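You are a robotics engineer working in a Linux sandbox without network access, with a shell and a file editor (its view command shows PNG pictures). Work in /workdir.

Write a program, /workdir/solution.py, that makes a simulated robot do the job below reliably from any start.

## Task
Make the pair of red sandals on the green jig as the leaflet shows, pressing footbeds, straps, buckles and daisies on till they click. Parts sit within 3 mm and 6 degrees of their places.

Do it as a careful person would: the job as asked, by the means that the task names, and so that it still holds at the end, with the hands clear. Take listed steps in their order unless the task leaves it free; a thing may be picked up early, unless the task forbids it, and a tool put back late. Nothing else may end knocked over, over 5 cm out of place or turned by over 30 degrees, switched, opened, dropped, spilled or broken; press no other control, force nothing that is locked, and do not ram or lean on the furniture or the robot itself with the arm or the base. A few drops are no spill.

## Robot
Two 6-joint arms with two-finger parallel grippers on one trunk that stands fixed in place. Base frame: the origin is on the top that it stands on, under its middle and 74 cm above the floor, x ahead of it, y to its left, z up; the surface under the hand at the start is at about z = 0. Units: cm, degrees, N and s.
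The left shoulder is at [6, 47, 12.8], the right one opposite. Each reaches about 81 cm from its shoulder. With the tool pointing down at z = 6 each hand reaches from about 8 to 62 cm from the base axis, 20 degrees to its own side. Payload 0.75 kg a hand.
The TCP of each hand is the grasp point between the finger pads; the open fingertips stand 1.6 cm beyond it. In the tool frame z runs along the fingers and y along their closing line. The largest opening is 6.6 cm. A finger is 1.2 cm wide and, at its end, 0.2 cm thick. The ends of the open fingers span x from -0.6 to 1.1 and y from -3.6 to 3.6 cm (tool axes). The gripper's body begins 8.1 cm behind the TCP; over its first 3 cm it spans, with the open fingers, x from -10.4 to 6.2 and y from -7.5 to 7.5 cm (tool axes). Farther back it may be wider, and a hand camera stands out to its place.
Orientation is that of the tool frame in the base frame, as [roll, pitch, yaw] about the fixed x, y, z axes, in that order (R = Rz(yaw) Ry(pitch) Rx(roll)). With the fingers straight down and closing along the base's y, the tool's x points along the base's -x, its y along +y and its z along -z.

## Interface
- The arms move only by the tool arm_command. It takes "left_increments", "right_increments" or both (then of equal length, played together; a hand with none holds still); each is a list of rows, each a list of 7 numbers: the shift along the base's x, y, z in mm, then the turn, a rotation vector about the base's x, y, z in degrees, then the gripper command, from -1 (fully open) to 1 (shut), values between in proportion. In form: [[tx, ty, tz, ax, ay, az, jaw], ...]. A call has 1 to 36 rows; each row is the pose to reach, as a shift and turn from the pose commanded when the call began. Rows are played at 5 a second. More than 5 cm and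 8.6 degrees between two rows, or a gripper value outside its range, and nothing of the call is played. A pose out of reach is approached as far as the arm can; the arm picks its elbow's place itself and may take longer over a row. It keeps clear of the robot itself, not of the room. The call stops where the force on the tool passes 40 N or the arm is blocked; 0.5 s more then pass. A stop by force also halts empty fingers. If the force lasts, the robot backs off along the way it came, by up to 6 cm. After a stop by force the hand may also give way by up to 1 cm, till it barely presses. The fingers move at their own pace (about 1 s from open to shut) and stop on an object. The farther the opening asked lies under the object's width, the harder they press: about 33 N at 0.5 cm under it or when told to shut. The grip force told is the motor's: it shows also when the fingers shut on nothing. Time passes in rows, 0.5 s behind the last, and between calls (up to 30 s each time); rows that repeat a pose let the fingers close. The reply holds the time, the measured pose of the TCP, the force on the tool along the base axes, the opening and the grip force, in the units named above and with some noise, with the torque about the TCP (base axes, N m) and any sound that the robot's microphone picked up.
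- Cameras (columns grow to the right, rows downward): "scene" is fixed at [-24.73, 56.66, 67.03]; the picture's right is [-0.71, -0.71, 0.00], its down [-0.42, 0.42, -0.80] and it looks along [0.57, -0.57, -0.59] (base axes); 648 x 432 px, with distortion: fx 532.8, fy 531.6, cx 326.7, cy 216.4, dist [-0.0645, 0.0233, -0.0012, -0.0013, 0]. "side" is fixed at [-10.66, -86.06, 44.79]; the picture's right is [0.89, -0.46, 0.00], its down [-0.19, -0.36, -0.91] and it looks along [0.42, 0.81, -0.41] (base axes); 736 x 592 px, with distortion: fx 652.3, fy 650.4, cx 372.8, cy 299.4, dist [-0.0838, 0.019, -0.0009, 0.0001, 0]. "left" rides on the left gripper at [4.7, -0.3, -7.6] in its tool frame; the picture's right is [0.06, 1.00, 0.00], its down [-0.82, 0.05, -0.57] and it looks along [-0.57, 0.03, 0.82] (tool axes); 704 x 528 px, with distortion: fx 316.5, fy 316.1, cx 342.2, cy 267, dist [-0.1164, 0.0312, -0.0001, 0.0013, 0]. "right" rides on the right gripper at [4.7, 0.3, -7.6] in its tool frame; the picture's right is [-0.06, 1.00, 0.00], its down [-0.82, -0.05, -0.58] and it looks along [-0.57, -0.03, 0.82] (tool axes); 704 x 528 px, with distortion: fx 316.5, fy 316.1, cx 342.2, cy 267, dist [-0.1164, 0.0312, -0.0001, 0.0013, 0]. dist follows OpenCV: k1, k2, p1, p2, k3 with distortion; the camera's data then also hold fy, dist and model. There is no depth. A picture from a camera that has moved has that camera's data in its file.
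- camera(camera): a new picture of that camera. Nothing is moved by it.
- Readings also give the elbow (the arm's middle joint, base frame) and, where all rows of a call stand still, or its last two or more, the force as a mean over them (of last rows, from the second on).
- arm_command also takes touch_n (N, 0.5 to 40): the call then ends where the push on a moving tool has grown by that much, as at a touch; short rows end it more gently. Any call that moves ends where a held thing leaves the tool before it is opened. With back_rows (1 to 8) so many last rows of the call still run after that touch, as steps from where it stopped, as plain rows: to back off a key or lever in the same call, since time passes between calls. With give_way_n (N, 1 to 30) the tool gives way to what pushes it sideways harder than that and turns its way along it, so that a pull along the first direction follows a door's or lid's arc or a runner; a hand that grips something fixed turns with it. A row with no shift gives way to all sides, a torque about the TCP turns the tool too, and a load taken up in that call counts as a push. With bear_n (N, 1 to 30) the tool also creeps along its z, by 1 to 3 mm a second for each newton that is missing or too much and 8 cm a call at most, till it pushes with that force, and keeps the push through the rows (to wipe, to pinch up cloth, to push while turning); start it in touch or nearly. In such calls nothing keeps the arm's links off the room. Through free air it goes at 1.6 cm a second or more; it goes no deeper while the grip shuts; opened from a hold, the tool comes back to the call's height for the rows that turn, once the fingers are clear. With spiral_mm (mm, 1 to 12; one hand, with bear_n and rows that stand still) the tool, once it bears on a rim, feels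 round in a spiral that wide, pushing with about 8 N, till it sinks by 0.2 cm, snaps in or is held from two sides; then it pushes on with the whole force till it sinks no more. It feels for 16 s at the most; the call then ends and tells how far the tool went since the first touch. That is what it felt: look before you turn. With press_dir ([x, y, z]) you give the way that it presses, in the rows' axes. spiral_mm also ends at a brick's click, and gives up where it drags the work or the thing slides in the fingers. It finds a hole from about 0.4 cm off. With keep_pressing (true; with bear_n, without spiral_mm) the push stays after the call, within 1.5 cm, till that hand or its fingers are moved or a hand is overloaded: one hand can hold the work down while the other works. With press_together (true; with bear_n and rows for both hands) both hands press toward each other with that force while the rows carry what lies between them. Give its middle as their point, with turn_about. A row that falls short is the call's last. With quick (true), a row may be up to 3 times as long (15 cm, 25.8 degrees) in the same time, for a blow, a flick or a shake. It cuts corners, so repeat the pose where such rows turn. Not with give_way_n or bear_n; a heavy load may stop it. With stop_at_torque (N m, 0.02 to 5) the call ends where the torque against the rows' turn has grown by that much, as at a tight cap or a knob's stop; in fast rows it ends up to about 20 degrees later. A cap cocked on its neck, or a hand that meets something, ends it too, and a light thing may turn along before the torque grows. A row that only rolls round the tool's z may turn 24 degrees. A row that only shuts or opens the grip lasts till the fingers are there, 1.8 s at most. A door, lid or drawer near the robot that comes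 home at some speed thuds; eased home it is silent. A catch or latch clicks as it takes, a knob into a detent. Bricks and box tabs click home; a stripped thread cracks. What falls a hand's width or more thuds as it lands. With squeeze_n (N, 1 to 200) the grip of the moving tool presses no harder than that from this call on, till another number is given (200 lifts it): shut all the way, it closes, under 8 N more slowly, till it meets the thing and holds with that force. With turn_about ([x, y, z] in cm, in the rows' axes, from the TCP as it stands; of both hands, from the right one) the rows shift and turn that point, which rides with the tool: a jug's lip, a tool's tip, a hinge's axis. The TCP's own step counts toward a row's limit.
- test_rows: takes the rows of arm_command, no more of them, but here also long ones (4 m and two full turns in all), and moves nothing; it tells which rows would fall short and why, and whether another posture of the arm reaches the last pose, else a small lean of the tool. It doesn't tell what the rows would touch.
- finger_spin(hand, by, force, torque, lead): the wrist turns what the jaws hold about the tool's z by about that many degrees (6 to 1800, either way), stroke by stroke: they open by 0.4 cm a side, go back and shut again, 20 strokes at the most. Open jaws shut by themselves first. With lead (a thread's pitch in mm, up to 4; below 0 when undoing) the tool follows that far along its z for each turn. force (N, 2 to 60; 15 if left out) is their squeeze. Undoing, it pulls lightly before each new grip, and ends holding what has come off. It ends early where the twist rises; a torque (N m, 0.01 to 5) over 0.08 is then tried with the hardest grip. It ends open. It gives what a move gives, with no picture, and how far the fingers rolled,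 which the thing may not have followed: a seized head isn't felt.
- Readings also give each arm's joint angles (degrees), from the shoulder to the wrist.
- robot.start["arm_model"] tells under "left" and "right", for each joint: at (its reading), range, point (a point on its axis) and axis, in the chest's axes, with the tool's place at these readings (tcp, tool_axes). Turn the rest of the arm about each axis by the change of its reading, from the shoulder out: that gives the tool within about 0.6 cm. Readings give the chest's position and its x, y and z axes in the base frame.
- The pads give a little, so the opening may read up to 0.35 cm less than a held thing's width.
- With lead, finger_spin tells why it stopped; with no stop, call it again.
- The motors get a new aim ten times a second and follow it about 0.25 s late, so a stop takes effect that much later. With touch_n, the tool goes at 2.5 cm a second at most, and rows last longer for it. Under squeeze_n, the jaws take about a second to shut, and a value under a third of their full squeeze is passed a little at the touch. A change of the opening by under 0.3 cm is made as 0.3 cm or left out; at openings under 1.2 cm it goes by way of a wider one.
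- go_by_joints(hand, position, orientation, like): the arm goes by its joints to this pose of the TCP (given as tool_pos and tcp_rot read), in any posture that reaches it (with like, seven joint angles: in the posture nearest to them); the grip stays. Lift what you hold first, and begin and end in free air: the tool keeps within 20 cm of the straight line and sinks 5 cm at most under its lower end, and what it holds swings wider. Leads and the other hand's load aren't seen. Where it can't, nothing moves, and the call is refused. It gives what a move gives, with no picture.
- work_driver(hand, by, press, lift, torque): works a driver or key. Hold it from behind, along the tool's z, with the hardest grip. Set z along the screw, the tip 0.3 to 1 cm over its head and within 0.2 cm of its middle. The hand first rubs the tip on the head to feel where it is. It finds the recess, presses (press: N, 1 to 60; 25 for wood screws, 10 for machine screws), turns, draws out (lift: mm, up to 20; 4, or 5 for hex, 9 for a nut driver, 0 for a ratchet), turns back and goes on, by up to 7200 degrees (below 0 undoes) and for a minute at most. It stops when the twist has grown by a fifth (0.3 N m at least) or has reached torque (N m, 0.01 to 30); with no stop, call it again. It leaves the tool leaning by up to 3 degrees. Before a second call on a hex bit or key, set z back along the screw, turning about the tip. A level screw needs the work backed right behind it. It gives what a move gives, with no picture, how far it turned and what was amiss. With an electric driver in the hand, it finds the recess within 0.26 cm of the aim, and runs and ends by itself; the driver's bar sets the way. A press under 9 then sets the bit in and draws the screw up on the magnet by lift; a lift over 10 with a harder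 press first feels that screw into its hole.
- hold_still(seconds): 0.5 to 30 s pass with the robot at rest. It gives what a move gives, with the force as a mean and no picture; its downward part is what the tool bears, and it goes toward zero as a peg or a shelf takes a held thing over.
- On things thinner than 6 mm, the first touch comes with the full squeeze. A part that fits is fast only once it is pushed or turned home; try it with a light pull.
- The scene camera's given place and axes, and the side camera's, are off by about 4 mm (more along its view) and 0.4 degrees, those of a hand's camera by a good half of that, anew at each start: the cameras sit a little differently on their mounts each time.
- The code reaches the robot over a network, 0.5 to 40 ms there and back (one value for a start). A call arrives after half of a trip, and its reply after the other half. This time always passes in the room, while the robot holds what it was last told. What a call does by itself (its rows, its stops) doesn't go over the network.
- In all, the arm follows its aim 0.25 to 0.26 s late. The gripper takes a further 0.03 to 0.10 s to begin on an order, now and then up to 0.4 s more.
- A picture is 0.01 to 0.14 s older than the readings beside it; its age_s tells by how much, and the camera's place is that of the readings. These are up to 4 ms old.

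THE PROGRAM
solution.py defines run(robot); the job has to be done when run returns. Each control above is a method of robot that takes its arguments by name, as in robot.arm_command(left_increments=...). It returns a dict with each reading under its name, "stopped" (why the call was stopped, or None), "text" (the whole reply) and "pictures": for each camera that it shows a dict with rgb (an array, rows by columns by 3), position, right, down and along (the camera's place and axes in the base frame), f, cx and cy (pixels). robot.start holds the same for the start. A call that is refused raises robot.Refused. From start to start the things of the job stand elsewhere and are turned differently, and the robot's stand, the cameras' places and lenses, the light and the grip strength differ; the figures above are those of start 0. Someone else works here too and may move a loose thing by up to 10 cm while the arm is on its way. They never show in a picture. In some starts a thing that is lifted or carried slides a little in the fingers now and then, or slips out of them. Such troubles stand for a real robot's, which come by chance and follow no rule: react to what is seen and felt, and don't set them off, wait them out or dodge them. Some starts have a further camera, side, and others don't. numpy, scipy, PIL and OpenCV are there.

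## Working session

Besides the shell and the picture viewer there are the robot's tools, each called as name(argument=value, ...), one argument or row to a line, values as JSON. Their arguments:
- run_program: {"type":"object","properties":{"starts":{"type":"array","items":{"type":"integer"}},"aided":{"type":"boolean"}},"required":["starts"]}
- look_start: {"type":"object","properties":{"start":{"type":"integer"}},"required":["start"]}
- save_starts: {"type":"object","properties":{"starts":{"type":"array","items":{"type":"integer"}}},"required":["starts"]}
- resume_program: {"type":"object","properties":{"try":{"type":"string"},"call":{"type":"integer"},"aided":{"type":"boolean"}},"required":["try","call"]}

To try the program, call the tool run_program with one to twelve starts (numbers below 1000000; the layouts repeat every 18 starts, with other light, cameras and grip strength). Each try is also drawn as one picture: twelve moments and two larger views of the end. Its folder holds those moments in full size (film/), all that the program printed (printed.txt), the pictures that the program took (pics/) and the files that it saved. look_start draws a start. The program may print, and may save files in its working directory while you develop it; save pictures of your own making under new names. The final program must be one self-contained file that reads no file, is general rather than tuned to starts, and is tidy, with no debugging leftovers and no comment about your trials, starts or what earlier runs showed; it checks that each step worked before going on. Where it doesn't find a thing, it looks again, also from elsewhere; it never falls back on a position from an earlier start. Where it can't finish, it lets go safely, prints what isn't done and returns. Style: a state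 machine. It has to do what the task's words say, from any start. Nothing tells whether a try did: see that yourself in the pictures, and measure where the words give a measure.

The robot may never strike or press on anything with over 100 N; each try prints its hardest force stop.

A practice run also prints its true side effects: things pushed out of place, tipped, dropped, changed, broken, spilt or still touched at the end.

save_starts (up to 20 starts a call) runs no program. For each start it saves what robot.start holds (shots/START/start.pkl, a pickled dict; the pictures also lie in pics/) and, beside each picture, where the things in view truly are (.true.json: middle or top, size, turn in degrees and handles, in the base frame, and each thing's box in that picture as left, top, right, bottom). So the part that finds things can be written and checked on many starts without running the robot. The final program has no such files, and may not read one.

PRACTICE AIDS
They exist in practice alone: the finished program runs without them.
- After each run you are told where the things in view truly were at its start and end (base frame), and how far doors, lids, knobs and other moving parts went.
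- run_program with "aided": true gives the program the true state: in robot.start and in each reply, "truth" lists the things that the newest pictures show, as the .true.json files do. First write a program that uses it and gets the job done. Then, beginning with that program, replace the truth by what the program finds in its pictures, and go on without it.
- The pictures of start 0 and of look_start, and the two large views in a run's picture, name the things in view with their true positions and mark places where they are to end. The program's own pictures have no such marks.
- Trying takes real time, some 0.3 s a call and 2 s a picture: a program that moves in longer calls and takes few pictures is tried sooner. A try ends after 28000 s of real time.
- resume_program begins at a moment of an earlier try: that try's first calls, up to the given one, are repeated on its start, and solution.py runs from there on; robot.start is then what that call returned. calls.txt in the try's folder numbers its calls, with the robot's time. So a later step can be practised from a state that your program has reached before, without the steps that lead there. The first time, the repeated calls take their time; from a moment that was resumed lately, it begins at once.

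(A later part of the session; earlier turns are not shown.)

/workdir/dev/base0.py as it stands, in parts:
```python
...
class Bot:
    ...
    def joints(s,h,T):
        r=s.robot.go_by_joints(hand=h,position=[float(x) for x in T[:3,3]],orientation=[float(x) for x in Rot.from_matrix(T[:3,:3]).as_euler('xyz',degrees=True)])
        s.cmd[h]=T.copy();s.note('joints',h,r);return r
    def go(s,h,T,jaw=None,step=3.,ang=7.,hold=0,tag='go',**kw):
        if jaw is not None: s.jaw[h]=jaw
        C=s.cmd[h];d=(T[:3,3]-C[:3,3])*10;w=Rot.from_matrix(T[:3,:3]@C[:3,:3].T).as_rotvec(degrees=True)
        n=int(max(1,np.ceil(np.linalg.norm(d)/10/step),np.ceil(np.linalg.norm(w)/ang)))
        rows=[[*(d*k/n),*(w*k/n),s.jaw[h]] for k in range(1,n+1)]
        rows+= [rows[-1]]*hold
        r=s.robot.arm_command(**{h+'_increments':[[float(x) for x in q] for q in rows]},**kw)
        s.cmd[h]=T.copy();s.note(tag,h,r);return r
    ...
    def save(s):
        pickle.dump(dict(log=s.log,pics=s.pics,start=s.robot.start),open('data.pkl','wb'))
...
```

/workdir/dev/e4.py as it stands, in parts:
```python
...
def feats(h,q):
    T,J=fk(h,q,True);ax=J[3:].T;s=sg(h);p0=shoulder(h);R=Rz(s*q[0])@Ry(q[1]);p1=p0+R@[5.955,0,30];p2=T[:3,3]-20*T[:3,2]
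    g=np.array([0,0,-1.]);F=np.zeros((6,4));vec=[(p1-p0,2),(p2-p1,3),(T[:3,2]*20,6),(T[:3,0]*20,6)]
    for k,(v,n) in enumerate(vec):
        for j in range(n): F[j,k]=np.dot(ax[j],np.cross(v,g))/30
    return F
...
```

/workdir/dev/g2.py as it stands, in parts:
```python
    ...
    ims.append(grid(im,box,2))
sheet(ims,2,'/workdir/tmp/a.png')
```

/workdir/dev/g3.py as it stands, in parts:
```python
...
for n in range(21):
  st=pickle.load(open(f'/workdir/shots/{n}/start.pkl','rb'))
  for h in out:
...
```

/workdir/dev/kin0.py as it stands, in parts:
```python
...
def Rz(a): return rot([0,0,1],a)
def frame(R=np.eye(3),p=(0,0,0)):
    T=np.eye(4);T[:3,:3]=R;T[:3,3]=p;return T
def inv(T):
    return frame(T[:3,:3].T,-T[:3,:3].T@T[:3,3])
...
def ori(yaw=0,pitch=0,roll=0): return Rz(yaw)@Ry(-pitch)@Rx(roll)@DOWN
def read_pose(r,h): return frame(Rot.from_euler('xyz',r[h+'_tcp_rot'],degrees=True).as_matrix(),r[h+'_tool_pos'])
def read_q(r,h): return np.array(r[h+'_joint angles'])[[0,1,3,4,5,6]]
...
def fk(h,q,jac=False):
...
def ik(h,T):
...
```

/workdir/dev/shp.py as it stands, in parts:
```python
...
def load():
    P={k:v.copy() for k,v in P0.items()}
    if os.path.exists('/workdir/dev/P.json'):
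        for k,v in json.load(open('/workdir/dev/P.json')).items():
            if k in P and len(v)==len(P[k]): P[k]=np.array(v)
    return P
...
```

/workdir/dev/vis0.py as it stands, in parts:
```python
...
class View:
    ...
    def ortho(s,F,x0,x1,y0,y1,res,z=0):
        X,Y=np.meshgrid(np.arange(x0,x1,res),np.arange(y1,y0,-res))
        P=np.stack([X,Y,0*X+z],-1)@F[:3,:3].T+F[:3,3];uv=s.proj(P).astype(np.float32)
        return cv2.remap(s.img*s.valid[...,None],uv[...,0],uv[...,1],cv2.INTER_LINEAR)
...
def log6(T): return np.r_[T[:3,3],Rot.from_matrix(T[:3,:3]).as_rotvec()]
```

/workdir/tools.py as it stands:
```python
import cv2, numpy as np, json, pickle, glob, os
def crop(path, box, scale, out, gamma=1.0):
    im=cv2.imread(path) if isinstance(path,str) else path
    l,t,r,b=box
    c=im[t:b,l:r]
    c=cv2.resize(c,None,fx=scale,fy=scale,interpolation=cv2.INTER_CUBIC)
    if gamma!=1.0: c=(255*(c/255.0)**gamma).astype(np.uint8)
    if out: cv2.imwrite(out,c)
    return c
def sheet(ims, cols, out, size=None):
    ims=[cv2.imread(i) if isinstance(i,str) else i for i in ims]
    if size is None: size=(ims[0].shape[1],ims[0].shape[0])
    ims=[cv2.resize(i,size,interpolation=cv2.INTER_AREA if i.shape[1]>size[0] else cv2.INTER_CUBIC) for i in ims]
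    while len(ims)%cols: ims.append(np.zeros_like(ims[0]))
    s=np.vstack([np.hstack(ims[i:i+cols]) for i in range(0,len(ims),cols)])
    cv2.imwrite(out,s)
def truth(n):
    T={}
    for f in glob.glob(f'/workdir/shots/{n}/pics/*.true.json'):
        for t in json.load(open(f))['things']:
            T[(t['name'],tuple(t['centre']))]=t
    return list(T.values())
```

```bash
cd /workdir/dev; cat > e6.py <<'EOF'
from vis0 import *
np.set_printoptions(precision=3,suppress=True,linewidth=220)
exec(open('e4.py').read().split('for runs')[0])
ALL=[]
for run in('007_start0','007_start2'):
    d=pickle.load(open(f'/workdir/runs/{run}/data.pkl','rb'));L=d['log']
    for i,l in enumerate(L):
        if l['kind']!='j': continue
        h=l['h'];rec=[]
        for m in(l,L[i+1]):
            q=ik(h,read_pose(m['r'],h));qc=ik(h,l['cmd']);_,J=fk(h,q,True);J=J*np.r_[[.01]*3,[1]*3][:,None]
            tau=J.T@np.r_[m['r'].get(h+'_mean force',m['r'][h+'_wrist_force']),m['r'][h+'_ft_torque']];rec+=[qc-q,tau]
        ALL.append(dict(run=run,h=h,F=feats(h,q),dir=l['dir'],e=rec[0],e2=rec[2],tau=rec[3],q=q))
def fit(A,y): x=np.linalg.lstsq(np.array(A),np.array(y),rcond=None)[0];return x,round(float((np.array(A)@x-y).std()),3)
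for j in range(6):
    cols={0:[],1:[0,1,2,3],2:[1,2,3],3:[2,3],4:[2,3],5:[3]}[j]
    for run in('007_start0','007_start2'):
      for h in('left','right'):
        R=[r for r in ALL if r['run']==run and r['h']==h]
        print(j+1,run,h,*fit([[*r['F'][j][cols],r['dir'][j]] for r in R],[r['e'][j] for r in R]),'|',*fit([[*r['F'][j][cols],r['dir'][j]] for r in R],[r['e2'][j] for r in R]),'| tau',*fit([[*r['F'][j][cols],r['tau'][j]] for r in R],[r['e2'][j] for r in R]))
    R=ALL;print('ALL',j+1,*fit([[*r['F'][j][cols],r['dir'][j]] for r in R],[r['e'][j] for r in R]),*fit([[*r['F'][j][cols],r['tau'][j]] for r in R],[r['e2'][j] for r in R]))
    if cols:
        x,_=fit([[*r['F'][j][cols],r['dir'][j]] for r in R],[r['e'][j] for r in R])
        print('   load dep',*fit([[*r['F'][j][cols],r['dir'][j],r['dir'][j]*abs(r['F'][j][cols]@x[:-1])] for r in R],[r['e'][j] for r in R]))
EOF
python e6.py
```

```text
1 007_start0 left [0.161] 0.182 | [0.138] 0.162 | tau [0.004] 0.213
1 007_start0 right [0.114] 0.143 | [0.104] 0.136 | tau [-0.106] 0.168
1 007_start2 left [0.177] 0.125 | [0.124] 0.092 | tau [0.052] 0.148
1 007_start2 right [0.126] 0.1 | [0.104] 0.086 | tau [-0.098] 0.131
ALL 1 [0.145] 0.144 [0.011] 0.171
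2 007_start0 left [-0.548 -0.608  0.419 -0.016  0.576] 0.227 | [-0.534 -0.577  0.289  0.029  0.539] 0.228 | tau [-0.616 -0.548 -0.505 -0.006 -0.225] 0.556
2 007_start0 right [-0.959 -0.625 -0.329 -0.159  0.706] 0.165 | [-0.778 -0.643 -0.083 -0.156  0.652] 0.171 | tau [ 0.379 -0.913  1.064 -0.454 -0.385] 0.466
2 007_start2 left [-0.838 -0.595 -0.273 -0.036  0.601] 0.246 | [-0.796 -0.57  -0.309  0.061  0.557] 0.233 | tau [-0.717 -0.563 -0.609  0.084 -0.03 ] 0.602
2 007_start2 right [-1.204 -0.329 -0.407  0.347  0.629] 0.107 | [-0.825 -0.435  0.057  0.323  0.567] 0.106 | tau [ 0.005 -0.624  0.859  0.103 -0.334] 0.427
ALL 2 [-0.717 -0.598  0.03  -0.006  0.626] 0.208 [-0.479 -0.525  0.053  0.052 -0.29 ] 0.535
   load dep [-0.7   -0.616  0.07  -0.012  0.152  0.649] 0.14
3 007_start0 left [-0.369 -0.329  0.423  0.342] 0.235 | [-0.38  -0.142  0.422  0.291] 0.247 | tau [-0.394 -0.544  0.443 -0.074] 0.336
3 007_start0 right [-0.333  0.074  0.341  0.41 ] 0.17 | [-0.387 -0.057  0.266  0.33 ] 0.163 | tau [-0.428 -0.236  0.212 -0.145] 0.169
3 007_start2 left [-0.459 -0.137  0.187  0.406] 0.188 | [-0.463 -0.031  0.106  0.33 ] 0.182 | tau [-0.469 -0.157  0.032 -0.12 ] 0.23
3 007_start2 right [-0.646 -0.617 -0.348  0.417] 0.124 | [-0.621 -0.672 -0.346  0.347] 0.128 | tau [-0.658 -0.868 -0.396 -0.135] 0.234
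ALL 3 [-0.438 -0.231  0.159  0.393] 0.201 [-0.465 -0.456  0.106 -0.115] 0.271
   load dep [-0.44  -0.228  0.158  0.542 -0.3  ] 0.2
4 007_start0 left [-0.838  0.1    0.222] 0.128 | [-0.825  0.063  0.193] 0.14 | tau [-0.919  0.053 -0.37 ] 0.221
4 007_start0 right [-1.023  0.042  0.178] 0.126 | [-1.117  0.004  0.114] 0.098 | tau [-1.262 -0.059 -0.557] 0.102
4 007_start2 left [-0.65   0.032  0.221] 0.096 | [-0.671  0.045  0.157] 0.084 | tau [-0.722  0.02  -0.209] 0.172
4 007_start2 right [-0.673  0.04   0.17 ] 0.112 | [-0.952  0.011  0.117] 0.122 | tau [-0.975 -0.026 -0.682] 0.123
ALL 4 [-0.763  0.058  0.199] 0.124 [-0.856  0.014 -0.427] 0.169
   load dep [-0.758  0.056  0.189  0.117] 0.124
5 007_start0 left [-0.298 -0.15   0.291] 0.174 | [-0.586 -0.15   0.225] 0.177 | tau [-1.018 -0.091 -0.063] 0.26
5 007_start0 right [-0.511  0.036  0.139] 0.12 | [-0.323 -0.049  0.078] 0.114 | tau [-0.355 -0.057  0.023] 0.135
5 007_start2 left [-0.123 -0.16   0.311] 0.124 | [-0.156 -0.101  0.257] 0.124 | tau [-0.531 -0.089  0.   ] 0.283
5 007_start2 right [0.128 0.054 0.167] 0.148 | [0.118 0.086 0.112] 0.155 | tau [ 0.083  0.09  -0.011] 0.191
ALL 5 [-0.201 -0.035  0.227] 0.172 [-0.323 -0.028 -0.017] 0.239
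   load dep [-0.189 -0.034  0.218  0.38 ] 0.172
6 007_start0 left [0.467 0.187] 0.224 | [0.409 0.17 ] 0.211 | tau [ 0.188 -2.871] 0.256
6 007_start0 right [0.03  0.198] 0.164 | [-0.157  0.173] 0.156 | tau [-0.006 -2.093] 0.22
6 007_start2 left [0.355 0.084] 0.163 | [0.479 0.019] 0.095 | tau [0.472 0.116] 0.097
6 007_start2 right [0.135 0.161] 0.146 | [0.205 0.133] 0.128 | tau [ 0.04  -3.256] 0.153
ALL 6 [0.28  0.157] 0.188 [ 0.202 -2.148] 0.199
   load dep [ 0.257  0.177 -0.898] 0.187
```

```bash
cd /workdir/dev; cat >> e6.py <<'EOF'
print('--- pairs')
for j in range(6):
    cols={0:[],1:[0,1],2:[1,2,3],3:[2],4:[2],5:[3]}[j]
    A=ALL[::2];B=ALL[1::2]
    mid=np.array([(a['e'][j]+b['e'][j])/2 for a,b in zip(A,B)]);half=np.array([(a['e'][j]-b['e'][j])/2*a['dir'][j] for a,b in zip(A,B)])
    print(j+1,'mid',*fit([[*(a['F'][j][cols]+b['F'][j][cols])/2,1] for a,b in zip(A,B)],mid),'half',half.reshape(4,10).mean(1),half.reshape(4,10).std(1))
    if j<3: print(mid.round(2)[:20],'\n',half.round(2)[:20])
print('--- wrench')
rows=[]
for run in('007_start0','007_start2','005_start4'):
    d=pickle.load(open(f'/workdir/runs/{run}/data.pkl','rb'));L=d['log']
    for i,l in enumerate(L[:-20]):
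        if l['kind'] in('still','step') and l['h']=='left':
            h=l['h'];q=ik(h,read_pose(l['r'],h));qc=ik(h,l['cmd']);T,J=fk(h,q,True);Fo=np.array(l['r'].get(h+'_mean force',l['r'][h+'_wrist_force']))
            rows.append((feats(h,q),qc-q,J[:3].T@Fo*.01,J[3:].T@np.cross(-20*T[:3,2],Fo)*.01,J[3:].T@l['r'][h+'_ft_torque']))
for j in range(6):
    cols={0:[],1:[0,1,2],2:[1,2,3],3:[2],4:[2],5:[3]}[j]
    print(j+1,*fit([[*r[0][j][cols],r[2][j],r[3][j],r[4][j]] for r in rows],[r[1][j] for r in rows]))
EOF
python e6.py | sed -n '/pairs/,$p'
```

```text
--- pairs
1 mid [0.003] 0.095 half [0.161 0.114 0.177 0.126] [0.117 0.119 0.115 0.055]
[ 0.04  0.02 -0.26  0.1  -0.21  0.22  0.02  0.07  0.13 -0.03  0.04  0.1   0.14 -0.01 -0.09 -0.02  0.05  0.11 -0.03 -0.1 ] 
 [ 0.1   0.11  0.04  0.13  0.15  0.23  0.39  0.35  0.11  0.02  0.19  0.16  0.06  0.33 -0.07  0.07  0.23  0.07 -0.06  0.15]
2 mid [-0.714 -0.798  0.199] 0.104 half [0.557 0.686 0.582 0.603] [0.186 0.144 0.249 0.092]
[-1.04 -0.39 -0.7  -1.14 -0.42 -0.42 -0.97 -0.33 -0.52 -0.79 -0.62 -0.62 -0.96 -0.46 -0.9  -1.07 -0.88 -0.89 -0.73 -0.67] 
 [0.65 0.45 0.51 0.98 0.44 0.41 0.57 0.41 0.37 0.79 0.91 0.54 0.76 0.48 0.7  0.62 0.74 0.93 0.56 0.61]
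3 mid [-0.783 -0.266  0.157  0.34 ] 0.159 half [0.344 0.413 0.407 0.426] [0.129 0.126 0.132 0.077]
[-0.68 -0.49 -0.45 -0.62 -0.48 -0.41 -0.16 -0.54 -0.3  -1.03 -0.71 -0.49 -0.45 -0.54 -0.34 -0.33 -0.32 -0.59 -0.69 -0.47] 
 [0.04 0.48 0.26 0.44 0.3  0.36 0.5  0.43 0.36 0.28 0.3  0.57 0.25 0.35 0.36 0.36 0.56 0.29 0.46 0.62]
4 mid [-0.854  0.01 ] 0.09 half [0.241 0.201 0.236 0.186] [0.083 0.108 0.073 0.066]
5 mid [-0.129  0.019] 0.12 half [0.295 0.142 0.312 0.166] [0.146 0.068 0.08  0.083]
6 mid [0.193 0.009] 0.114 half [0.182 0.198 0.081 0.16 ] [0.168 0.144 0.151 0.11 ]
--- wrench
1 [-0.353 -0.408 -0.44 ] 0.139
2 [-0.631 -0.447 -0.247 -0.327 -0.334 -0.36 ] 0.127
3 [-0.402 -0.006  0.202 -0.32  -0.315 -0.162] 0.195
4 [-0.779  0.007 -0.007 -1.374] 0.103
5 [-0.632 -0.012  0.012 -0.817] 0.141
6 [ 0.509  0.    -0.    -2.205] 0.213
```

```bash
cd /workdir/dev; cat > e7.py <<'EOF'
from vis0 import *
np.set_printoptions(precision=4,suppress=True,linewidth=220)
for run in('007_start0','007_start2'):
    d=pickle.load(open(f'/workdir/runs/{run}/data.pkl','rb'))
    for h,ix in(('left',range(7)),('right',range(9,14))):
        E=np.array([log6(inv(read_pose(d['pics'][i]['r'],h))@View(d['pics'][i]['pic']).T0) for i in ix]);print(run,h,E.mean(0),E.std(0),log6(inv(read_pose(d['start'],h))@View(d['start']['pictures'][h]).T0))
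EOF
python e7.py; grep -h "sound\|click\|thud" -r ../runs/*/printed.txt | head
```

```text
007_start0 left [ 4.7499 -0.2127 -7.3567 -0.4888 -0.4624  1.4582] [0.0104 0.0167 0.0064 0.0005 0.0005 0.0007] [ 4.7331 -0.2039 -7.3325 -0.4891 -0.462   1.4594]
007_start0 right [ 4.7105  0.246  -7.6042 -0.4677 -0.4985  1.5731] [0.0121 0.0119 0.0117 0.0003 0.0007 0.0003] [ 4.728   0.235  -7.5738 -0.4683 -0.4991  1.5725]
007_start2 left [ 4.6095 -0.3017 -7.3378 -0.4885 -0.4633  1.461 ] [0.0112 0.0071 0.0138 0.0005 0.0006 0.0004] [ 4.607  -0.2632 -7.3353 -0.4874 -0.4641  1.4616]
007_start2 right [ 4.7249  0.3126 -7.6036 -0.4673 -0.4992  1.5758] [0.0133 0.0108 0.0177 0.0005 0.0004 0.0006] [ 4.7277  0.328  -7.6162 -0.4679 -0.4991  1.5757]
```

```bash
cd /workdir; cat > solution.py <<'EOF'
import sys; sys.path.insert(0,'/workdir/dev')
from base0 import *
exec(open('/workdir/dev/e4.py').read().split('for runs')[0].split('\n',2)[2])
def sag(h,q):
    F=feats(h,q);return np.array([0,F[1]@[-.7,-.6,0,0],F[2]@[0,-.44,-.23,.16],-.8*F[3,2],-.3*F[4,2],0])
def run(robot):
    b=Bot(robot);h='left'
    b.joints('right',frame(ori(),[25,-30,25]));b.joints(h,frame(ori(),[18,5,8]));b.go(h,b.cmd[h],1,hold=5)
    q0=ik(h,b.cmd[h])
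    b.go(h,fk(h,q0+1.5),tag='pre')
    for k in range(24): b.go(h,fk(h,q0+1.5+.05*(k+1)),tag='micro')
    for k in range(16): b.go(h,fk(h,q0+2.7+.3*(k+1)),tag='mini')
    rng=np.random.default_rng(0)
    for p in([18,0],[15,22]):
        b.joints(h,frame(ori(),[*p,6]))
        r=b.go(h,frame(ori(),[*p,1.0]),step=.5,hold=1)
        q=ik(h,read_pose(r,h));T,J=fk(h,q,True);KP=np.array([3,3,3,1,1,.5])
        for k in range(22):
            F=np.array([rng.uniform(-5,5),rng.uniform(-5,5),-rng.uniform(12,24)]) if k>5 else np.array([0,0,-4.*(k+1)])
            dq=J[:3].T@F*.01/KP
            r=b.go(h,fk(h,q+sag(h,q)+dq),step=1,hold=2,tag='push');b.log[-1]['F']=F
            print(F.round(1),r['left_tool_pos'],r['left_tcp_rot'],r.get('left_mean force',r['left_wrist_force']),r['left_ft_torque'],r['stopped'])
            if r['stopped']: break
        b.go(h,frame(ori(),[*p,7]))
    b.save()
EOF
```

```text
(no output)
```

run_program(
  starts=[0],
)

```text
start 0: the program ran to its end; ended at 101 s after 94 calls; force stops 2, the hardest at 52 N; side effects: none; picture: runs/008_start0/film.png
truly, at the start (base frame, cm): sandal jig middle [35.5, -5.0, 1.3], turned -90.0 degrees; left child outsole middle [40.2, 14.0, 2.3], turned -90.0 degrees; right child outsole middle [40.2, -24.0, 2.3], turned -90.0 degrees; left child footbed middle [42.2, 24.4, 2.4], turned -78.0 degrees; heel strap middle [25.3, 15.4, 3.1], turned 5.0 degrees; left instep strap middle [27.1, 23.7, 1.9], turned 22.0 degrees; buckle middle [23.2, 10.1, 1.2], turned -27.0 degrees; left toe strap middle [28.6, 35.8, 1.3], turned -175.0 degrees; daisy button middle [40.9, 34.6, 1.3], turned -117.0 degrees; right child footbed middle [40.2, -33.7, 2.4], turned -90.0 degrees; heel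 strap middle [26.7, -24.7, 3.1], turned 87.0 degrees; right instep strap middle [25.0, -33.0, 1.9], turned 18.0 degrees; buckle middle [45.9, -42.1, 1.2], turned -173.0 degrees; right toe strap middle [21.4, -43.9, 1.3], turned -116.0 degrees; daisy button middle [34.8, -43.0, 1.3], turned 73.0 degrees; right sandal board middle [36.0, -32.5, 0.8], turned -90.0 degrees
truly, at the end (base frame, cm): sandal jig middle [35.5, -5.0, 1.3], turned -90.0 degrees; left child outsole middle [40.2, 14.0, 2.3], turned -90.0 degrees; right child outsole middle [40.2, -24.0, 2.3], turned -90.0 degrees; left child footbed middle [42.2, 24.4, 2.4], turned -78.0 degrees; heel strap middle [25.3, 15.4, 3.1], turned 5.0 degrees; left instep strap middle [27.1, 23.7, 1.9], turned 22.0 degrees; buckle middle [23.2, 10.1, 1.2], turned -27.0 degrees; left toe strap middle [28.6, 35.8, 1.3], turned -175.0 degrees; daisy button middle [40.9, 34.6, 1.3], turned -117.0 degrees; right child footbed middle [40.2, -33.7, 2.4], turned -90.0 degrees; heel strap middle [26.7, -24.7, 3.1], turned 87.0 degrees; right instep strap middle [25.0, -33.0, 1.9], turned 18.0 degrees; buckle middle [45.9, -42.1, 1.2], turned -173.0 degrees; right toe strap middle [21.4, -43.9, 1.3], turned -116.0 degrees; daisy button middle [34.8, -43.0, 1.3], turned 73.0 degrees; left sandal board middle [36.0, 22.5, 0.8], turned -90.0 degrees
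, 3.85] [0.28, 0.2, 0.02] None
[  3.9  -2.7 -19.5] [4.35, 18.08, 1.61] [144.3, -14.1, -168.7] [-3.51, 3.85, 7.27] [0.38, 0.21, 0.07] None
[ 0.  0. -4.] [14.92, 22.07, 1.56] [179.8, -0.2, -179.8] [-0.81, 1.83, 7.76] [-0.27, -0.03, 0.05] None
[ 0.  0. -8.] [14.92, 22.08, 1.56] [179.8, -0.2, -179.8] [1.18, -2.97, 11.41] [0.23, 0.11, 0.03] None
[  0.   0. -12.] [14.94, 22.1, 1.56] [179.8, -0.3, -179.8] [-0.05, 0.77, 16.36] [-0.29, -0.07, 0.1] None
[  0.   0. -16.] [14.94, 22.1, 1.55] [179.9, -0.3, -179.8] [0.49, -1.9, 25.27] [0.1, -0.02, -0.05] None
[  0.   0. -20.] [14.95, 22.1, 1.55] [179.9, -0.3, -179.8] [1.68, -3.0, 28.29] [0.1, 0.08, 0.03] None
[  0.   0. -24.] [14.95, 22.1, 1.55] [179.9, -0.3, -179.8] [1.65, -3.11, 34.07] [0.22, 0.0, -0.07] None
[ -4.2   3.3 -21.4] [14.96, 22.12, 1.55] [179.9, -0.3, -179.8] [5.67, -8.68, 28.31] [-0.47, -0.27, -0.1] None
[ -2.6   3.8 -12.7] [14.95, 22.12, 1.55] [179.9, -0.3, -179.8] [5.9, -10.36, 20.04] [0.01, 0.01, -0.02] None
[ -1.6  -3.5 -17.4] [14.94, 22.11, 1.55] [180.0, -0.3, -179.8] [0.78, 4.89, 25.94] [0.18, -0.08, -0.06] None
[  3.   -2.7 -12.6] [14.93, 22.1, 1.55] [180.0, -0.4, -179.8] [-2.35, 2.32, 20.07] [0.42, 0.2, 0.04] None
[ -1.   -3.  -13.1] [14.93, 22.1, 1.55] [-180.0, -0.3, -179.8] [2.24, -1.26, 15.71] [0.32, 0.14, 0.04] None
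[  0.8  -2.  -20.1] [14.94, 22.1, 1.55] [-179.9, -0.3, -179.8] [0.71, -0.83, 25.36] [0.13, -0.05, -0.02] None
[ -3.    4.4 -16.4] [14.96, 22.12, 1.55] [-179.9, -0.2, -179.8] [5.8, -9.6, 22.04] [-0.53, -0.19, 0.07] None
[ -3.9   1.3 -23.1] [14.96, 22.13, 1.55] [-180.0, -0.2, -179.8] [5.38, -4.36, 33.01] [-0.01, 0.04, -0.03] None
[ -0.6   4.5 -18. ] [14.96, 22.13, 1.55] [-180.0, -0.2, -179.8] [3.59, -7.72, 27.19] [-0.35, -0.19, -0.05] None
[ -0.7   1.2 -23.9] [14.95, 22.13, 1.55] [-179.9, -0.2, -179.8] [2.72, -3.84, 35.46] [0.07, 0.16, 0.02] None
[  4.5  -0.4 -21.1] [14.94, 22.1, 1.55] [180.0, 0.0, -179.8] [-1.38, -0.75, 33.3] [0.33, 0.23, -0.01] None
[ -0.    0.3 -21.4] [14.95, 22.11, 1.55] [180.0, 0.0, -179.8] [0.18, 0.84, 34.44] [-0.06, 0.07, -0.06] None
[ -0.9   2.3 -20.5] [14.95, 22.13, 1.55] [180.0, 0.0, -179.8] [1.47, -1.48, 35.0] [-0.35, 0.04, 0.05] None
[  4.3  -3.9 -20.7] [14.93, 22.06, 1.55] [-179.9, 0.0, -179.8] [-5.56, 10.27, 31.76] [0.24, 0.27, 0.05] None
[  4.3   4.7 -12.2] [14.94, 22.14, 1.56] [179.8, 0.0, -179.8] [-2.34, -1.31, 16.16] [-0.45, 0.02, 0.09] None
[  3.6   4.8 -23.5] [14.96, 22.15, 1.56] [179.8, 0.0, -179.8] [-0.21, -5.65, 34.89] [-0.03, 0.22, 0.01] None
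```

```bash
cd /workdir; head -22 runs/008_start0/printed.txt | cut -c1-250; cd dev; cat > e8.py <<'EOF'
from vis0 import *
exec(open('e4.py').read().split('for runs')[0].split('\n',1)[1])
np.set_printoptions(precision=2,suppress=True,linewidth=220)
d=pickle.load(open(f'/workdir/runs/008_start0/data.pkl','rb'));L=d['log'];h='left'
for l in L:
    if l['kind'] in('micro','mini','pre'):
        q=ik(h,read_pose(l['r'],h));qc=ik(h,l['cmd']);print(l['kind'],qc-q,l['r']['left_wrist_force'])
for l in L:
    if l['r']['stopped']: print([x for x in l['r']['text'].split('\n') if not x.startswith(('left_','right_','chest','t:'))])
EOF
python e8.py
```

```text
[ 0.  0. -4.] [4.71, 17.52, 2.43] [145.6, -13.9, -169.1] [1.81, -9.66, -5.53] [-0.03, -0.07, -0.11] None
[ 0.  0. -8.] [4.65, 17.66, 2.41] [145.4, -13.9, -169.2] [1.5, -6.43, -0.64] [0.3, -0.04, -0.13] None
[  0.   0. -12.] [4.53, 17.75, 2.29] [145.3, -14.1, -168.9] [0.44, -2.51, 3.76] [0.35, -0.03, -0.1] None
[  0.   0. -16.] [4.53, 17.91, 1.92] [145.0, -14.0, -168.7] [0.62, -1.74, 4.09] [0.33, 0.07, -0.07] None
[  0.   0. -20.] [4.51, 18.03, 1.64] [144.8, -13.9, -168.6] [0.29, -0.36, 8.57] [0.06, -0.05, -0.03] None
[  0.   0. -24.] [4.52, 18.01, 1.61] [144.7, -14.1, -168.3] [1.17, -2.33, 17.57] [-0.05, -0.1, -0.04] None
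[  1.4  -2.3 -12.5] [4.6, 17.88, 1.69] [144.8, -13.8, -168.8] [-0.44, 1.22, -4.26] [-0.09, -0.02, 0.03] None
[ -4.8   3.1 -23. ] [4.4, 17.93, 1.61] [144.5, -14.5, -168.1] [4.93, -6.01, 19.2] [-0.22, -0.14, -0.03] None
[  1.1   2.3 -18.5] [4.4, 17.94, 1.63] [144.4, -14.6, -168.1] [-0.84, -7.46, 10.32] [-0.3, 0.09, 0.14] None
[  4.4   3.2 -12. ] [4.96, 18.22, 1.65] [144.0, -13.3, -168.8] [-0.28, -7.37, -2.62] [-0.35, -0.05, 0.1] None
[  3.6  -4.7 -20.8] [4.96, 18.16, 1.59] [144.3, -13.3, -168.8] [1.35, -0.59, 12.32] [0.49, 0.06, -0.14] None
[ -3.2   3.6 -18.5] [4.99, 18.23, 1.62] [144.0, -13.8, -168.0] [6.48, -3.35, 11.18] [-0.11, -0.24, -0.12] None
[ -2.   -0.8 -12.3] [4.22, 18.09, 1.7] [144.1, -14.3, -168.6] [1.03, 2.69, -0.78] [0.25, -0.02, -0.13] None
[ -3.8   1.7 -19.8] [4.2, 18.07, 1.58] [144.2, -14.4, -168.3] [3.07, -3.2, 11.31] [0.1, -0.11, -0.09] None
[  1.2  -1.2 -24. ] [4.19, 18.04, 1.57] [144.2, -14.4, -168.3] [-1.0, -0.42, 16.74] [0.23, 0.17, 0.08] None
[  4.8   1.9 -19.8] [4.19, 18.07, 1.59] [144.3, -14.3, -168.5] [-4.3, -12.84, 9.4] [0.25, 0.33, 0.12] None
[  1.9  -1.1 -13.6] [4.22, 18.07, 1.6] [144.4, -14.2, -168.6] [-2.69, 1.09, -1.97] [-0.25, 0.06, 0.17] None
[  2.2   0.3 -15.7] [4.29, 18.08, 1.64] [144.4, -14.1, -168.8] [-2.38, -0.08, 0.56] [-0.29, 0.04, 0.13] None
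[ -0.1   3.9 -23.2] [4.37, 18.11, 1.62] [144.2, -14.3, -168.4] [0.49, -6.84, 15.72] [-0.02, -0.04, -0.05] None
[ -1.4   0.7 -15.9] [4.36, 18.12, 1.63] [144.2, -14.1, -168.5] [0.78, 3.63, 2.58] [-0.3, -0.02, 0.09] None
[  0.9  -1.6 -16.7] [4.35, 18.1, 1.62] [144.2, -14.0, -168.6] [-1.18, 3.85, 3.85] [0.28, 0.2, 0.02] None
[  3.9  -2.7 -19.5] [4.35, 18.08, 1.61] [144.3, -14.1, -168.7] [-3.51, 3.85, 7.27] [0.38, 0.21, 0.07] None
pre [-0.02 -0.18  0.    0.26  0.26  0.13] [0.5, -0.7, 2.5]
micro [ 0.04 -0.33  0.11  0.08  0.08  0.2 ] [0.1, 1.0, 3.3]
micro [ 0.04 -0.3   0.11  0.15  0.11  0.19] [0.0, 1.1, 2.7]
micro [ 0.11 -0.25 -0.3   0.19  0.22  0.18] [1.8, -3.3, 3.4]
micro [ 0.14 -0.21 -0.28 -0.08  0.23  0.25] [-1.0, 3.9, 1.2]
micro [ 0.12 -0.36 -0.25 -0.01 -0.    0.24] [-2.1, 8.1, 0.9]
micro [ 0.16 -0.4  -0.14  0.07 -0.02  0.27] [-0.4, 2.1, 2.2]
micro [ 0.18 -0.3  -0.23  0.14  0.02  0.29] [0.9, -3.9, 3.3]
micro [ 0.2  -0.28 -0.44  0.11  0.24  0.36] [0.7, -3.1, 2.3]
micro [ 0.24 -0.22 -0.57 -0.15  0.3   0.34] [-0.7, 5.4, 0.1]
micro [ 0.18 -0.21 -0.48  0.02  0.28  0.32] [0.1, -0.4, 2.5]
micro [ 0.2  -0.39 -0.42  0.11 -0.07  0.25] [-1.5, 8.2, -0.3]
micro [ 0.25 -0.35 -0.37  0.16 -0.    0.3 ] [-0.7, 5.6, 0.7]
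micro [ 0.29 -0.36 -0.28  0.23 -0.02  0.34] [-0.6, -1.1, 4.3]
micro [ 0.24 -0.36 -0.24  0.26  0.18  0.39] [0.0, 1.0, 3.6]
micro [ 0.29 -0.32 -0.31 -0.03  0.3   0.39] [0.0, 1.9, 3.5]
micro [ 0.36 -0.33 -0.28 -0.    0.11  0.48] [-0.7, 4.7, 1.7]
micro [ 0.35 -0.31 -0.24  0.07  0.1   0.47] [-0.6, 1.0, 1.9]
micro [ 0.16 -0.29 -0.26  0.11  0.16  0.29] [-0.2, -2.5, 3.9]
micro [ 0.19 -0.25 -0.3   0.18  0.22  0.32] [0.4, -1.9, 4.5]
micro [ 0.24 -0.42 -0.25  0.21  0.08  0.3 ] [-1.6, 4.9, 2.4]
micro [ 0.17 -0.53 -0.17  0.29  0.07  0.22] [-0.6, 5.6, 0.7]
micro [ 0.23 -0.48 -0.15  0.34  0.15  0.28] [1.4, -1.3, 1.9]
micro [ 0.19 -0.43 -0.24  0.05  0.18  0.1 ] [0.9, -1.6, 1.2]
micro [ 0.24 -0.4  -0.39  0.03  0.24  0.1 ] [0.6, -3.5, 2.3]
mini [ 0.3  -0.11 -0.2   0.19  0.23  0.34] [1.0, 0.5, 1.5]
mini [ 0.33 -0.04 -0.38  0.32  0.41  0.51] [0.8, -1.2, 3.1]
mini [ 0.55 -0.4  -0.09  0.03  0.28  0.58] [-0.5, 3.5, 1.7]
mini [ 0.5  -0.19 -0.24  0.08  0.49  0.7 ] [1.3, 0.2, 3.0]
mini [ 0.38 -0.24  0.01  0.21  0.12  0.22] [1.0, 0.5, 3.2]
mini [ 0.41 -0.17 -0.25  0.18  0.37  0.4 ] [-0.8, 2.0, 2.2]
mini [ 0.26 -0.04 -0.38  0.2   0.55  0.46] [0.9, -0.8, 1.5]
mini [ 0.42 -0.15 -0.21  0.34  0.22  0.18] [0.0, 1.7, 2.5]
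mini [ 0.53 -0.29 -0.06  0.17  0.26  0.42] [-0.1, 0.3, 2.4]
mini [ 0.38 -0.29  0.    0.28 -0.19  0.47] [0.9, 3.4, 1.1]
mini [ 0.65 -0.11  0.07  0.45  0.11  0.24] [1.6, -1.8, 5.5]
mini [1.04 0.2  0.35 0.58 0.43 0.42] [3.4, -0.9, 8.4]
mini [1.4  0.45 0.67 0.68 0.54 0.7 ] [4.2, -1.4, 11.9]
mini [1.67 0.77 0.94 0.95 0.8  0.58] [5.8, -2.2, 14.4]
mini [2.07 1.   1.24 0.89 0.62 0.28] [5.9, -4.7, 19.7]
mini [2.37 1.27 1.55 1.18 0.85 0.5 ] [8.8, -11.3, 19.7]
['stops so far: 1, the hardest at 40 N', 'stopped (left hand): the force on the tool passed its limit at 40 N (the readings are from after the stop); the commanded pose is now the measured one']
["left joints allow a turn about the tool's z of: [250.0, -90.0]", 'stops so far: 2, the hardest at 52 N', 'stopped in row 7 (left hand): the force on the tool passed its limit at 52 N (the readings are from after the stop); the commanded pose is now the measured one']
```

```bash
cd /workdir/dev; cat > e9.py <<'EOF'
from vis0 import *
exec(open('e4.py').read().split('for runs')[0].split('\n',1)[1])
np.set_printoptions(precision=2,suppress=True,linewidth=220)
def sag(h,q):
    F=feats(h,q);return np.array([0,F[1]@[-.7,-.6,0,0],F[2]@[0,-.44,-.23,.16],-.8*F[3,2],-.3*F[4,2],0])
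KP=np.array([43,265,227,10,37,10.4])/57.3
d=pickle.load(open(f'/workdir/runs/008_start0/data.pkl','rb'));L=d['log'];h='left'
for l in L[3:27]+L[-12:-1]:
    q=ik(h,read_pose(l['r'],h));qc=ik(h,l['cmd']);T,J=fk(h,q,True);tau=KP*(qc-q-sag(h,q));Jp=J[:3]*.01
    print(l['kind'],q,read_q(l['r'],h),np.array(l['r']['left_wrist_force']),-np.linalg.pinv(Jp.T)@tau,np.array(l['r']['left_ft_torque']))
EOF
python e9.py
```

```text
pre [75.58 21.5  93.2   1.24 69.72 75.43] [75.6 21.5 93.2  1.2 69.7 75.4] [ 0.5 -0.7  2.5] [-0.06  0.38  7.88] [-0.34 -0.16 -0.03]
micro [75.56 21.69 93.14  1.47 69.95 75.4 ] [75.6 21.7 93.2  1.5 69.9 75.4] [0.1 1.  3.3] [ 0.36 -1.03  6.55] [-0.19 -0.17 -0.06]
micro [75.61 21.72 93.19  1.45 69.97 75.46] [75.6 21.7 93.2  1.5 69.9 75.4] [0.  1.1 2.7] [ 0.34 -0.93  6.8 ] [-0.16 -0.16 -0.03]
micro [75.59 21.72 93.66  1.46 69.91 75.52] [75.6 21.7 93.7  1.5 69.9 75.5] [ 1.8 -3.3  3.4] [-0.39  2.49  7.04] [ 0.3  -0.01 -0.07]
micro [75.61 21.72 93.69  1.78 69.95 75.5 ] [75.6 21.8 93.7  1.8 69.9 75.4] [-1.   3.9  1.2] [-0.38  2.56  7.55] [-0.26 -0.16 -0.02]
micro [75.68 21.93 93.71  1.76 70.23 75.56] [75.7 22.  93.7  1.8 70.2 75.5] [-2.1  8.1  0.9] [-0.22  1.78  6.1 ] [-0.33 -0.09 -0.02]
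micro [75.69 22.02 93.65  1.73 70.3  75.58] [75.7 22.  93.7  1.8 70.2 75.5] [-0.4  2.1  2.2] [0.11 0.73 5.7 ] [0.09 0.02 0.  ]
micro [75.72 21.97 93.78  1.71 70.31 75.61] [75.7 22.  93.8  1.8 70.2 75.5] [ 0.9 -3.9  3.3] [-0.12  1.87  6.72] [ 0.25  0.04 -0.03]
micro [75.75 22.   94.04  1.79 70.14 75.6 ] [75.8 22.  94.1  1.8 70.1 75.5] [ 0.7 -3.1  2.3] [-0.45  3.38  6.72] [ 0.32  0.04 -0.06]
micro [75.76 21.99 94.22  2.1  70.13 75.67] [75.8 22.  94.2  2.1 70.2 75.6] [-0.7  5.4  0.1] [-0.72  4.66  7.26] [-0.32 -0.04  0.01]
micro [75.87 22.03 94.19  1.98 70.2  75.73] [75.9 22.  94.2  2.  70.2 75.7] [ 0.1 -0.4  2.5] [-0.63  4.03  7.44] [-0.2   0.06  0.04]
micro [75.9  22.25 94.17  1.94 70.6  75.86] [75.9 22.3 94.2  2.  70.5 75.7] [-1.5  8.2 -0.3] [-0.36  3.04  5.86] [-0.33 -0.04  0.02]
micro [75.9  22.26 94.18  1.94 70.58 75.85] [75.9 22.3 94.2  2.  70.6 75.7] [-0.7  5.6  0.7] [-0.23  2.85  6.28] [-0.17 -0.08 -0.02]
micro [75.91 22.33 94.14  1.92 70.65 75.87] [75.9 22.3 94.2  2.  70.6 75.7] [-0.6 -1.1  4.3] [0.03 2.07 6.12] [ 0.28  0.06 -0.02]
micro [76.01 22.37 94.14  1.94 70.5  75.86] [76.  22.4 94.2  2.  70.5 75.8] [0.  1.  3.6] [0.1  1.47 6.06] [ 0.38  0.06 -0.02]
micro [76.02 22.38 94.27  2.28 70.43 75.91] [76.  22.4 94.2  2.3 70.5 75.8] [0.  1.9 3.5] [-0.01  2.13  6.39] [-0.11 -0.1  -0.03]
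micro [76.   22.44 94.29  2.3  70.67 75.87] [76.  22.5 94.2  2.3 70.7 75.8] [-0.7  4.7  1.7] [0.1  2.11 6.45] [-0.31 -0.09  0.  ]
micro [76.05 22.47 94.29  2.28 70.73 75.93] [76.  22.5 94.3  2.3 70.8 75.8] [-0.6  1.   1.9] [0.16 1.87 6.71] [-0.08 -0.05 -0.03]
micro [76.29 22.5  94.36  2.29 70.72 76.16] [76.3 22.5 94.3  2.3 70.8 76.1] [-0.2 -2.5  3.9] [-0.13  1.96  6.87] [ 0.22  0.   -0.02]
micro [76.31 22.51 94.46  2.27 70.71 76.18] [76.3 22.6 94.4  2.3 70.7 76.1] [ 0.4 -1.9  4.5] [-0.18  2.42  7.22] [ 0.35  0.02 -0.04]
micro [76.31 22.74 94.45  2.29 70.9  76.26] [76.3 22.8 94.5  2.3 70.9 76.2] [-1.6  4.9  2.4] [0.14 1.33 5.48] [-0.31 -0.12 -0.02]
micro [76.43 22.9  94.42  2.26 70.96 76.38] [76.4 22.9 94.5  2.3 70.9 76.3] [-0.6  5.6  0.7] [0.31 0.17 4.34] [-0.23 -0.09 -0.02]
micro [76.43 22.89 94.46  2.26 70.93 76.38] [76.4 22.9 94.5  2.3 70.9 76.3] [ 1.4 -1.3  1.9] [0.38 0.24 4.91] [-0.02 -0.04 -0.05]
micro [76.52 22.89 94.59  2.6  70.95 76.6 ] [76.5 22.9 94.6  2.7 70.9 76.4] [ 0.9 -1.6  1.2] [0.1  1.08 5.4 ] [-0.27 -0.17 -0.06]
push [ 70.01  -1.08 136.47   0.45  44.62  69.89] [ 70.   -1.  136.5   0.5  44.6  69.8] [ 1.   0.1 25.5] [-1.89  6.53 33.36] [ 0.13 -0.05 -0.02]
push [ 70.03  -1.12 136.51   0.32  44.58  70.  ] [ 70.   -1.1 136.5   0.4  44.6  69.9] [  5.6 -10.   21.1] [ 0.88 -0.2  30.97] [-0.53 -0.19  0.07]
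push [ 70.04  -1.08 136.47   0.27  44.68  70.05] [ 70.   -1.1 136.5   0.4  44.6  69.9] [ 5.4 -3.9 34.5] [ 0.33  2.56 39.91] [-0.01  0.04 -0.03]
push [ 70.04  -1.08 136.47   0.27  44.68  70.05] [ 70.   -1.1 136.5   0.4  44.6  69.9] [ 3.4 -8.6 25.2] [ 0.22 -0.07 32.66] [-0.35 -0.19 -0.05]
push [ 70.04  -1.14 136.54   0.32  44.57  70.01] [ 70.   -1.1 136.5   0.4  44.6  69.9] [ 2.8 -2.8 36.8] [-1.04  4.34 41.71] [0.07 0.16 0.02]
push [ 70.25  -1.08 136.47  -0.    44.61  70.45] [ 70.3  -1.1 136.5   0.   44.6  70.4] [-2.1 -1.  32.7] [-3.15  5.94 35.13] [ 0.33  0.23 -0.01]
push [ 70.22  -1.09 136.48  -0.    44.61  70.42] [ 70.2  -1.1 136.5   0.1  44.6  70.3] [ 0.4  1.8 34.4] [-1.52  4.36 36.61] [-0.06  0.07 -0.06]
push [ 70.21  -1.12 136.52  -0.    44.6   70.41] [ 70.2  -1.1 136.5   0.1  44.6  70.3] [ 1.5 -2.5 35.7] [-0.84  2.63 36.59] [-0.35  0.04  0.05]
push [ 70.27  -1.08 136.47   0.05  44.52  70.44] [ 70.2  -1.  136.5   0.2  44.5  70.2] [-6.  10.2 30.8] [-3.96  8.95 33.27] [0.24 0.27 0.05]
push [ 70.27  -1.05 136.41  -0.09  44.83  70.54] [ 70.2  -1.  136.4   0.   44.8  70.4] [-2.1 -2.5 14.8] [-1.4  -0.04 22.8 ] [-0.45  0.02  0.09]
push [ 70.22  -1.06 136.41  -0.1   44.83  70.49] [ 70.2  -1.  136.4   0.   44.8  70.4] [-0.1 -6.  36.8] [-1.43  0.72 40.54] [-0.03  0.22  0.01]
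```

```bash
cd /workdir/dev; cat > e10.py <<'EOF'
from vis0 import *
np.set_printoptions(precision=2,suppress=True,linewidth=220)
d=pickle.load(open(f'/workdir/runs/007_start0/data.pkl','rb'));L=d['log']
for l in L[8:25]:
    h=l['h'];q=ik(h,read_pose(l['r'],h));qc=ik(h,l['cmd']);print(l['kind'],h,qc-q,l['r'].get(h+'_mean force'),l['r'][h+'_ft_torque'])
# sawtooth test: residual of the lag against the commanded angle modulo a step
exec(open('e4.py').read().split('for runs')[0].split('\n',1)[1])
R=[]
for run in('007_start0','007_start2'):
    L=pickle.load(open(f'/workdir/runs/{run}/data.pkl','rb'))['log']
    for l in L:
        if l['kind']=='j':
            h=l['h'];q=ik(h,read_pose(l['r'],h));qc=ik(h,l['cmd']);F=feats(h,q)
            s=np.array([0,F[1]@[-.7,-.6,0,0],F[2]@[0,-.44,-.23,.16],-.8*F[3,2],-.3*F[4,2],0]);f=np.array([.145,.152+.649*abs(s[1]),.39,.2,.23,.16])
            R.append((qc,qc-q-s-f*l['dir']))
Q=np.array([r[0] for r in R]);E=np.array([r[1] for r in R]);E-=E.mean(0)
print(E.std(0));print(np.corrcoef(E.T))
per=np.exp(np.linspace(np.log(.15),np.log(1.),40000))
for j in range(6):
    a=np.abs((E[:,j][None]*np.exp(2j*np.pi*Q[:,j][None]/per[:,None])).mean(1))/E[:,j].std();print(j+1,per[a.argmax()].round(4),a.max().round(2))
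EOF
python e10.py
```

```text
still left [ 0.1  -1.05 -0.28 -0.01 -0.06  0.21] [2.36, -5.16, 0.42] [0.13, 0.08, -0.05]
go left [ 0.1  -1.05 -0.26 -0.01 -0.08  0.21] [2.09, -4.93, 0.43] [0.11, 0.12, 0.0]
go left [ 0.02 -1.   -0.32  0.08 -0.04  0.02] [3.11, -7.08, 1.66] [0.22, 0.14, -0.02]
go left [-0.03 -0.99 -0.31  0.08 -0.06  0.06] [1.5, -3.31, -0.56] [-0.07, -0.07, 0.0]
go left [-0.03 -0.98 -0.26  0.08 -0.11  0.06] [0.32, -0.12, -1.86] [-0.18, -0.05, -0.04]
go left [-0.03 -0.98 -0.24  0.08 -0.13 -0.03] [0.14, -1.24, -1.38] [-0.12, -0.09, 0.0]
go left [-0.01 -0.92 -0.3   0.05 -0.05  0.09] [1.22, -2.7, -0.76] [-0.13, -0.11, -0.05]
go left [ 0.01 -0.9  -0.27  0.05 -0.09  0.11] [0.06, 0.21, -1.9] [-0.12, -0.07, 0.0]
joints right [ 0.02 -0.25 -0.78 -0.01 -0.36  0.02] None [-0.21, 0.1, 0.03]
go right [-0.02 -0.26 -0.73  0.05 -0.27 -0.02] [-2.95, -8.14, -2.96] [-0.19, 0.1, 0.02]
go right [ 0.02 -0.3  -0.64  0.01 -0.23  0.02] [-1.96, -5.53, -1.51] [-0.22, 0.0, 0.01]
go right [ 0.03 -0.34 -0.58  0.01 -0.25  0.03] [-1.79, -4.2, -0.97] [-0.18, 0.04, -0.01]
go right [ 0.05 -0.32 -0.58 -0.02 -0.18  0.06] [-1.68, -3.84, -0.68] [-0.24, 0.05, 0.01]
go right [ 0.04 -0.34 -0.58 -0.02 -0.16  0.05] [-1.48, -3.92, -0.75] [-0.28, 0.05, -0.01]
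go right [ 0.05 -0.31 -0.61 -0.06 -0.06  0.06] [-0.48, -1.19, 0.18] [-0.3, -0.01, -0.01]
go right [-0.   -0.35 -0.55  0.04 -0.05 -0.  ] [-0.32, -0.76, 0.46] [-0.23, 0.04, -0.01]
joints right [-0.02 -0.85 -1.26 -0.07  0.53 -0.14] None [0.16, -0.19, -0.04]
[0.144 0.14  0.201 0.126 0.172 0.191]
[[ 1.     0.001  0.017 -0.604  0.09   0.75 ]
 [ 0.001  1.    -0.677 -0.05   0.507 -0.013]
 [ 0.017 -0.677  1.     0.133 -0.742  0.099]
 [-0.604 -0.05   0.133  1.    -0.127 -0.464]
 [ 0.09   0.507 -0.742 -0.127  1.     0.031]
 [ 0.75  -0.013  0.099 -0.464  0.031  1.   ]]
1 0.4694 0.31
2 0.1972 0.27
3 0.8545 0.34
4 0.3245 0.16
5 0.3808 0.35
6 0.4561 0.34
```

```bash
cd /workdir/dev; cat >> e10.py <<'EOF'
print('cartesian')
hs=[l['h'] for run in('007_start0','007_start2') for l in pickle.load(open(f'/workdir/runs/{run}/data.pkl','rb'))['log'] if l['kind']=='j']
C=np.array([fk(h,q,True)[1]@np.radians(e)*[10,10,10,57.3,57.3,57.3] for h,q,e in zip(hs,Q,E)]);print(C.std(0));print(np.corrcoef(C.T));print(np.corrcoef(C[::2].T,C[1::2].T)[:6,6:].diagonal())
print(np.round(C[:20],1))
EOF
python e10.py | sed -n '/cartesian/,$p'
```

```text
cartesian
[0.657 0.571 0.821 0.153 0.138 0.122]
[[ 1.     0.06   0.169 -0.012 -0.121 -0.102]
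 [ 0.06   1.     0.056  0.073  0.037  0.21 ]
 [ 0.169  0.056  1.    -0.133 -0.545 -0.054]
 [-0.012  0.073 -0.133  1.     0.098  0.019]
 [-0.121  0.037 -0.545  0.098  1.     0.168]
 [-0.102  0.21  -0.054  0.019  0.168  1.   ]]
[-0.137 -0.145  0.136 -0.354  0.221  0.146]
[[-0.9 -0.1  0.3  0.  -0.   0.2]
 [ 0.7  0.1  1.4  0.1 -0.1 -0.1]
 [ 0.4  0.1 -0.4  0.1 -0.1 -0.2]
 [ 0.8  0.2  0.3  0.1 -0.1 -0.1]
 [ 1.   0.5 -0.5 -0.3  0.2  0.1]
 [ 0.1  1.2  0.2  0.2  0.2  0.1]
 [-0.3 -0.7  0.2 -0.  -0.2  0.1]
 [-0.1 -0.7  1.1 -0.2 -0.2 -0.1]
 [ 0.3  0.3  0.2 -0.   0.2  0.1]
 [ 0.4 -0.2 -0.8 -0.1  0.2 -0.2]
 [-1.4 -0.3 -0.3  0.   0.1  0.1]
 [-0.1  0.2 -0.7  0.1 -0.1 -0. ]
 [-2.1 -0.5 -0.6  0.1  0.  -0.1]
 [-0.3  0.9  0.9 -0.2 -0.2 -0.2]
 [-0.3 -1.2 -0.2 -0.2 -0.1 -0. ]
 [ 0.2  0.6  0.2  0.1  0.  -0.1]
 [-0.   0.  -0.3 -0.1 -0.2 -0.2]
 [-0.8  0.3 -0.5  0.2  0.1 -0. ]
 [-0.2 -0.8 -1.8  0.3  0.2 -0.1]
 [ 1.6 -0.1  0.9 -0.2 -0.   0. ]]
```

```bash
cd /workdir
cd dev; cat > s1.py <<'EOF'
from vis0 import *
from tools import *
ims=[]
for n in range(18):
    s=pickle.load(open(f'/workdir/shots/{n}/start.pkl','rb'));v=View(s['pictures']['scene'])
    im=v.ortho(frame(Rz(-90)),-75,75,-15,80,.3)[:,:,::-1].astype(np.uint8).copy()
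    cv2.putText(im,str(n),(5,20),0,.7,(0,255,255),2);ims.append(im)
sheet(ims,4,'/workdir/tmp/a.png')
EOF
python s1.py
```

```text
(no output)
```

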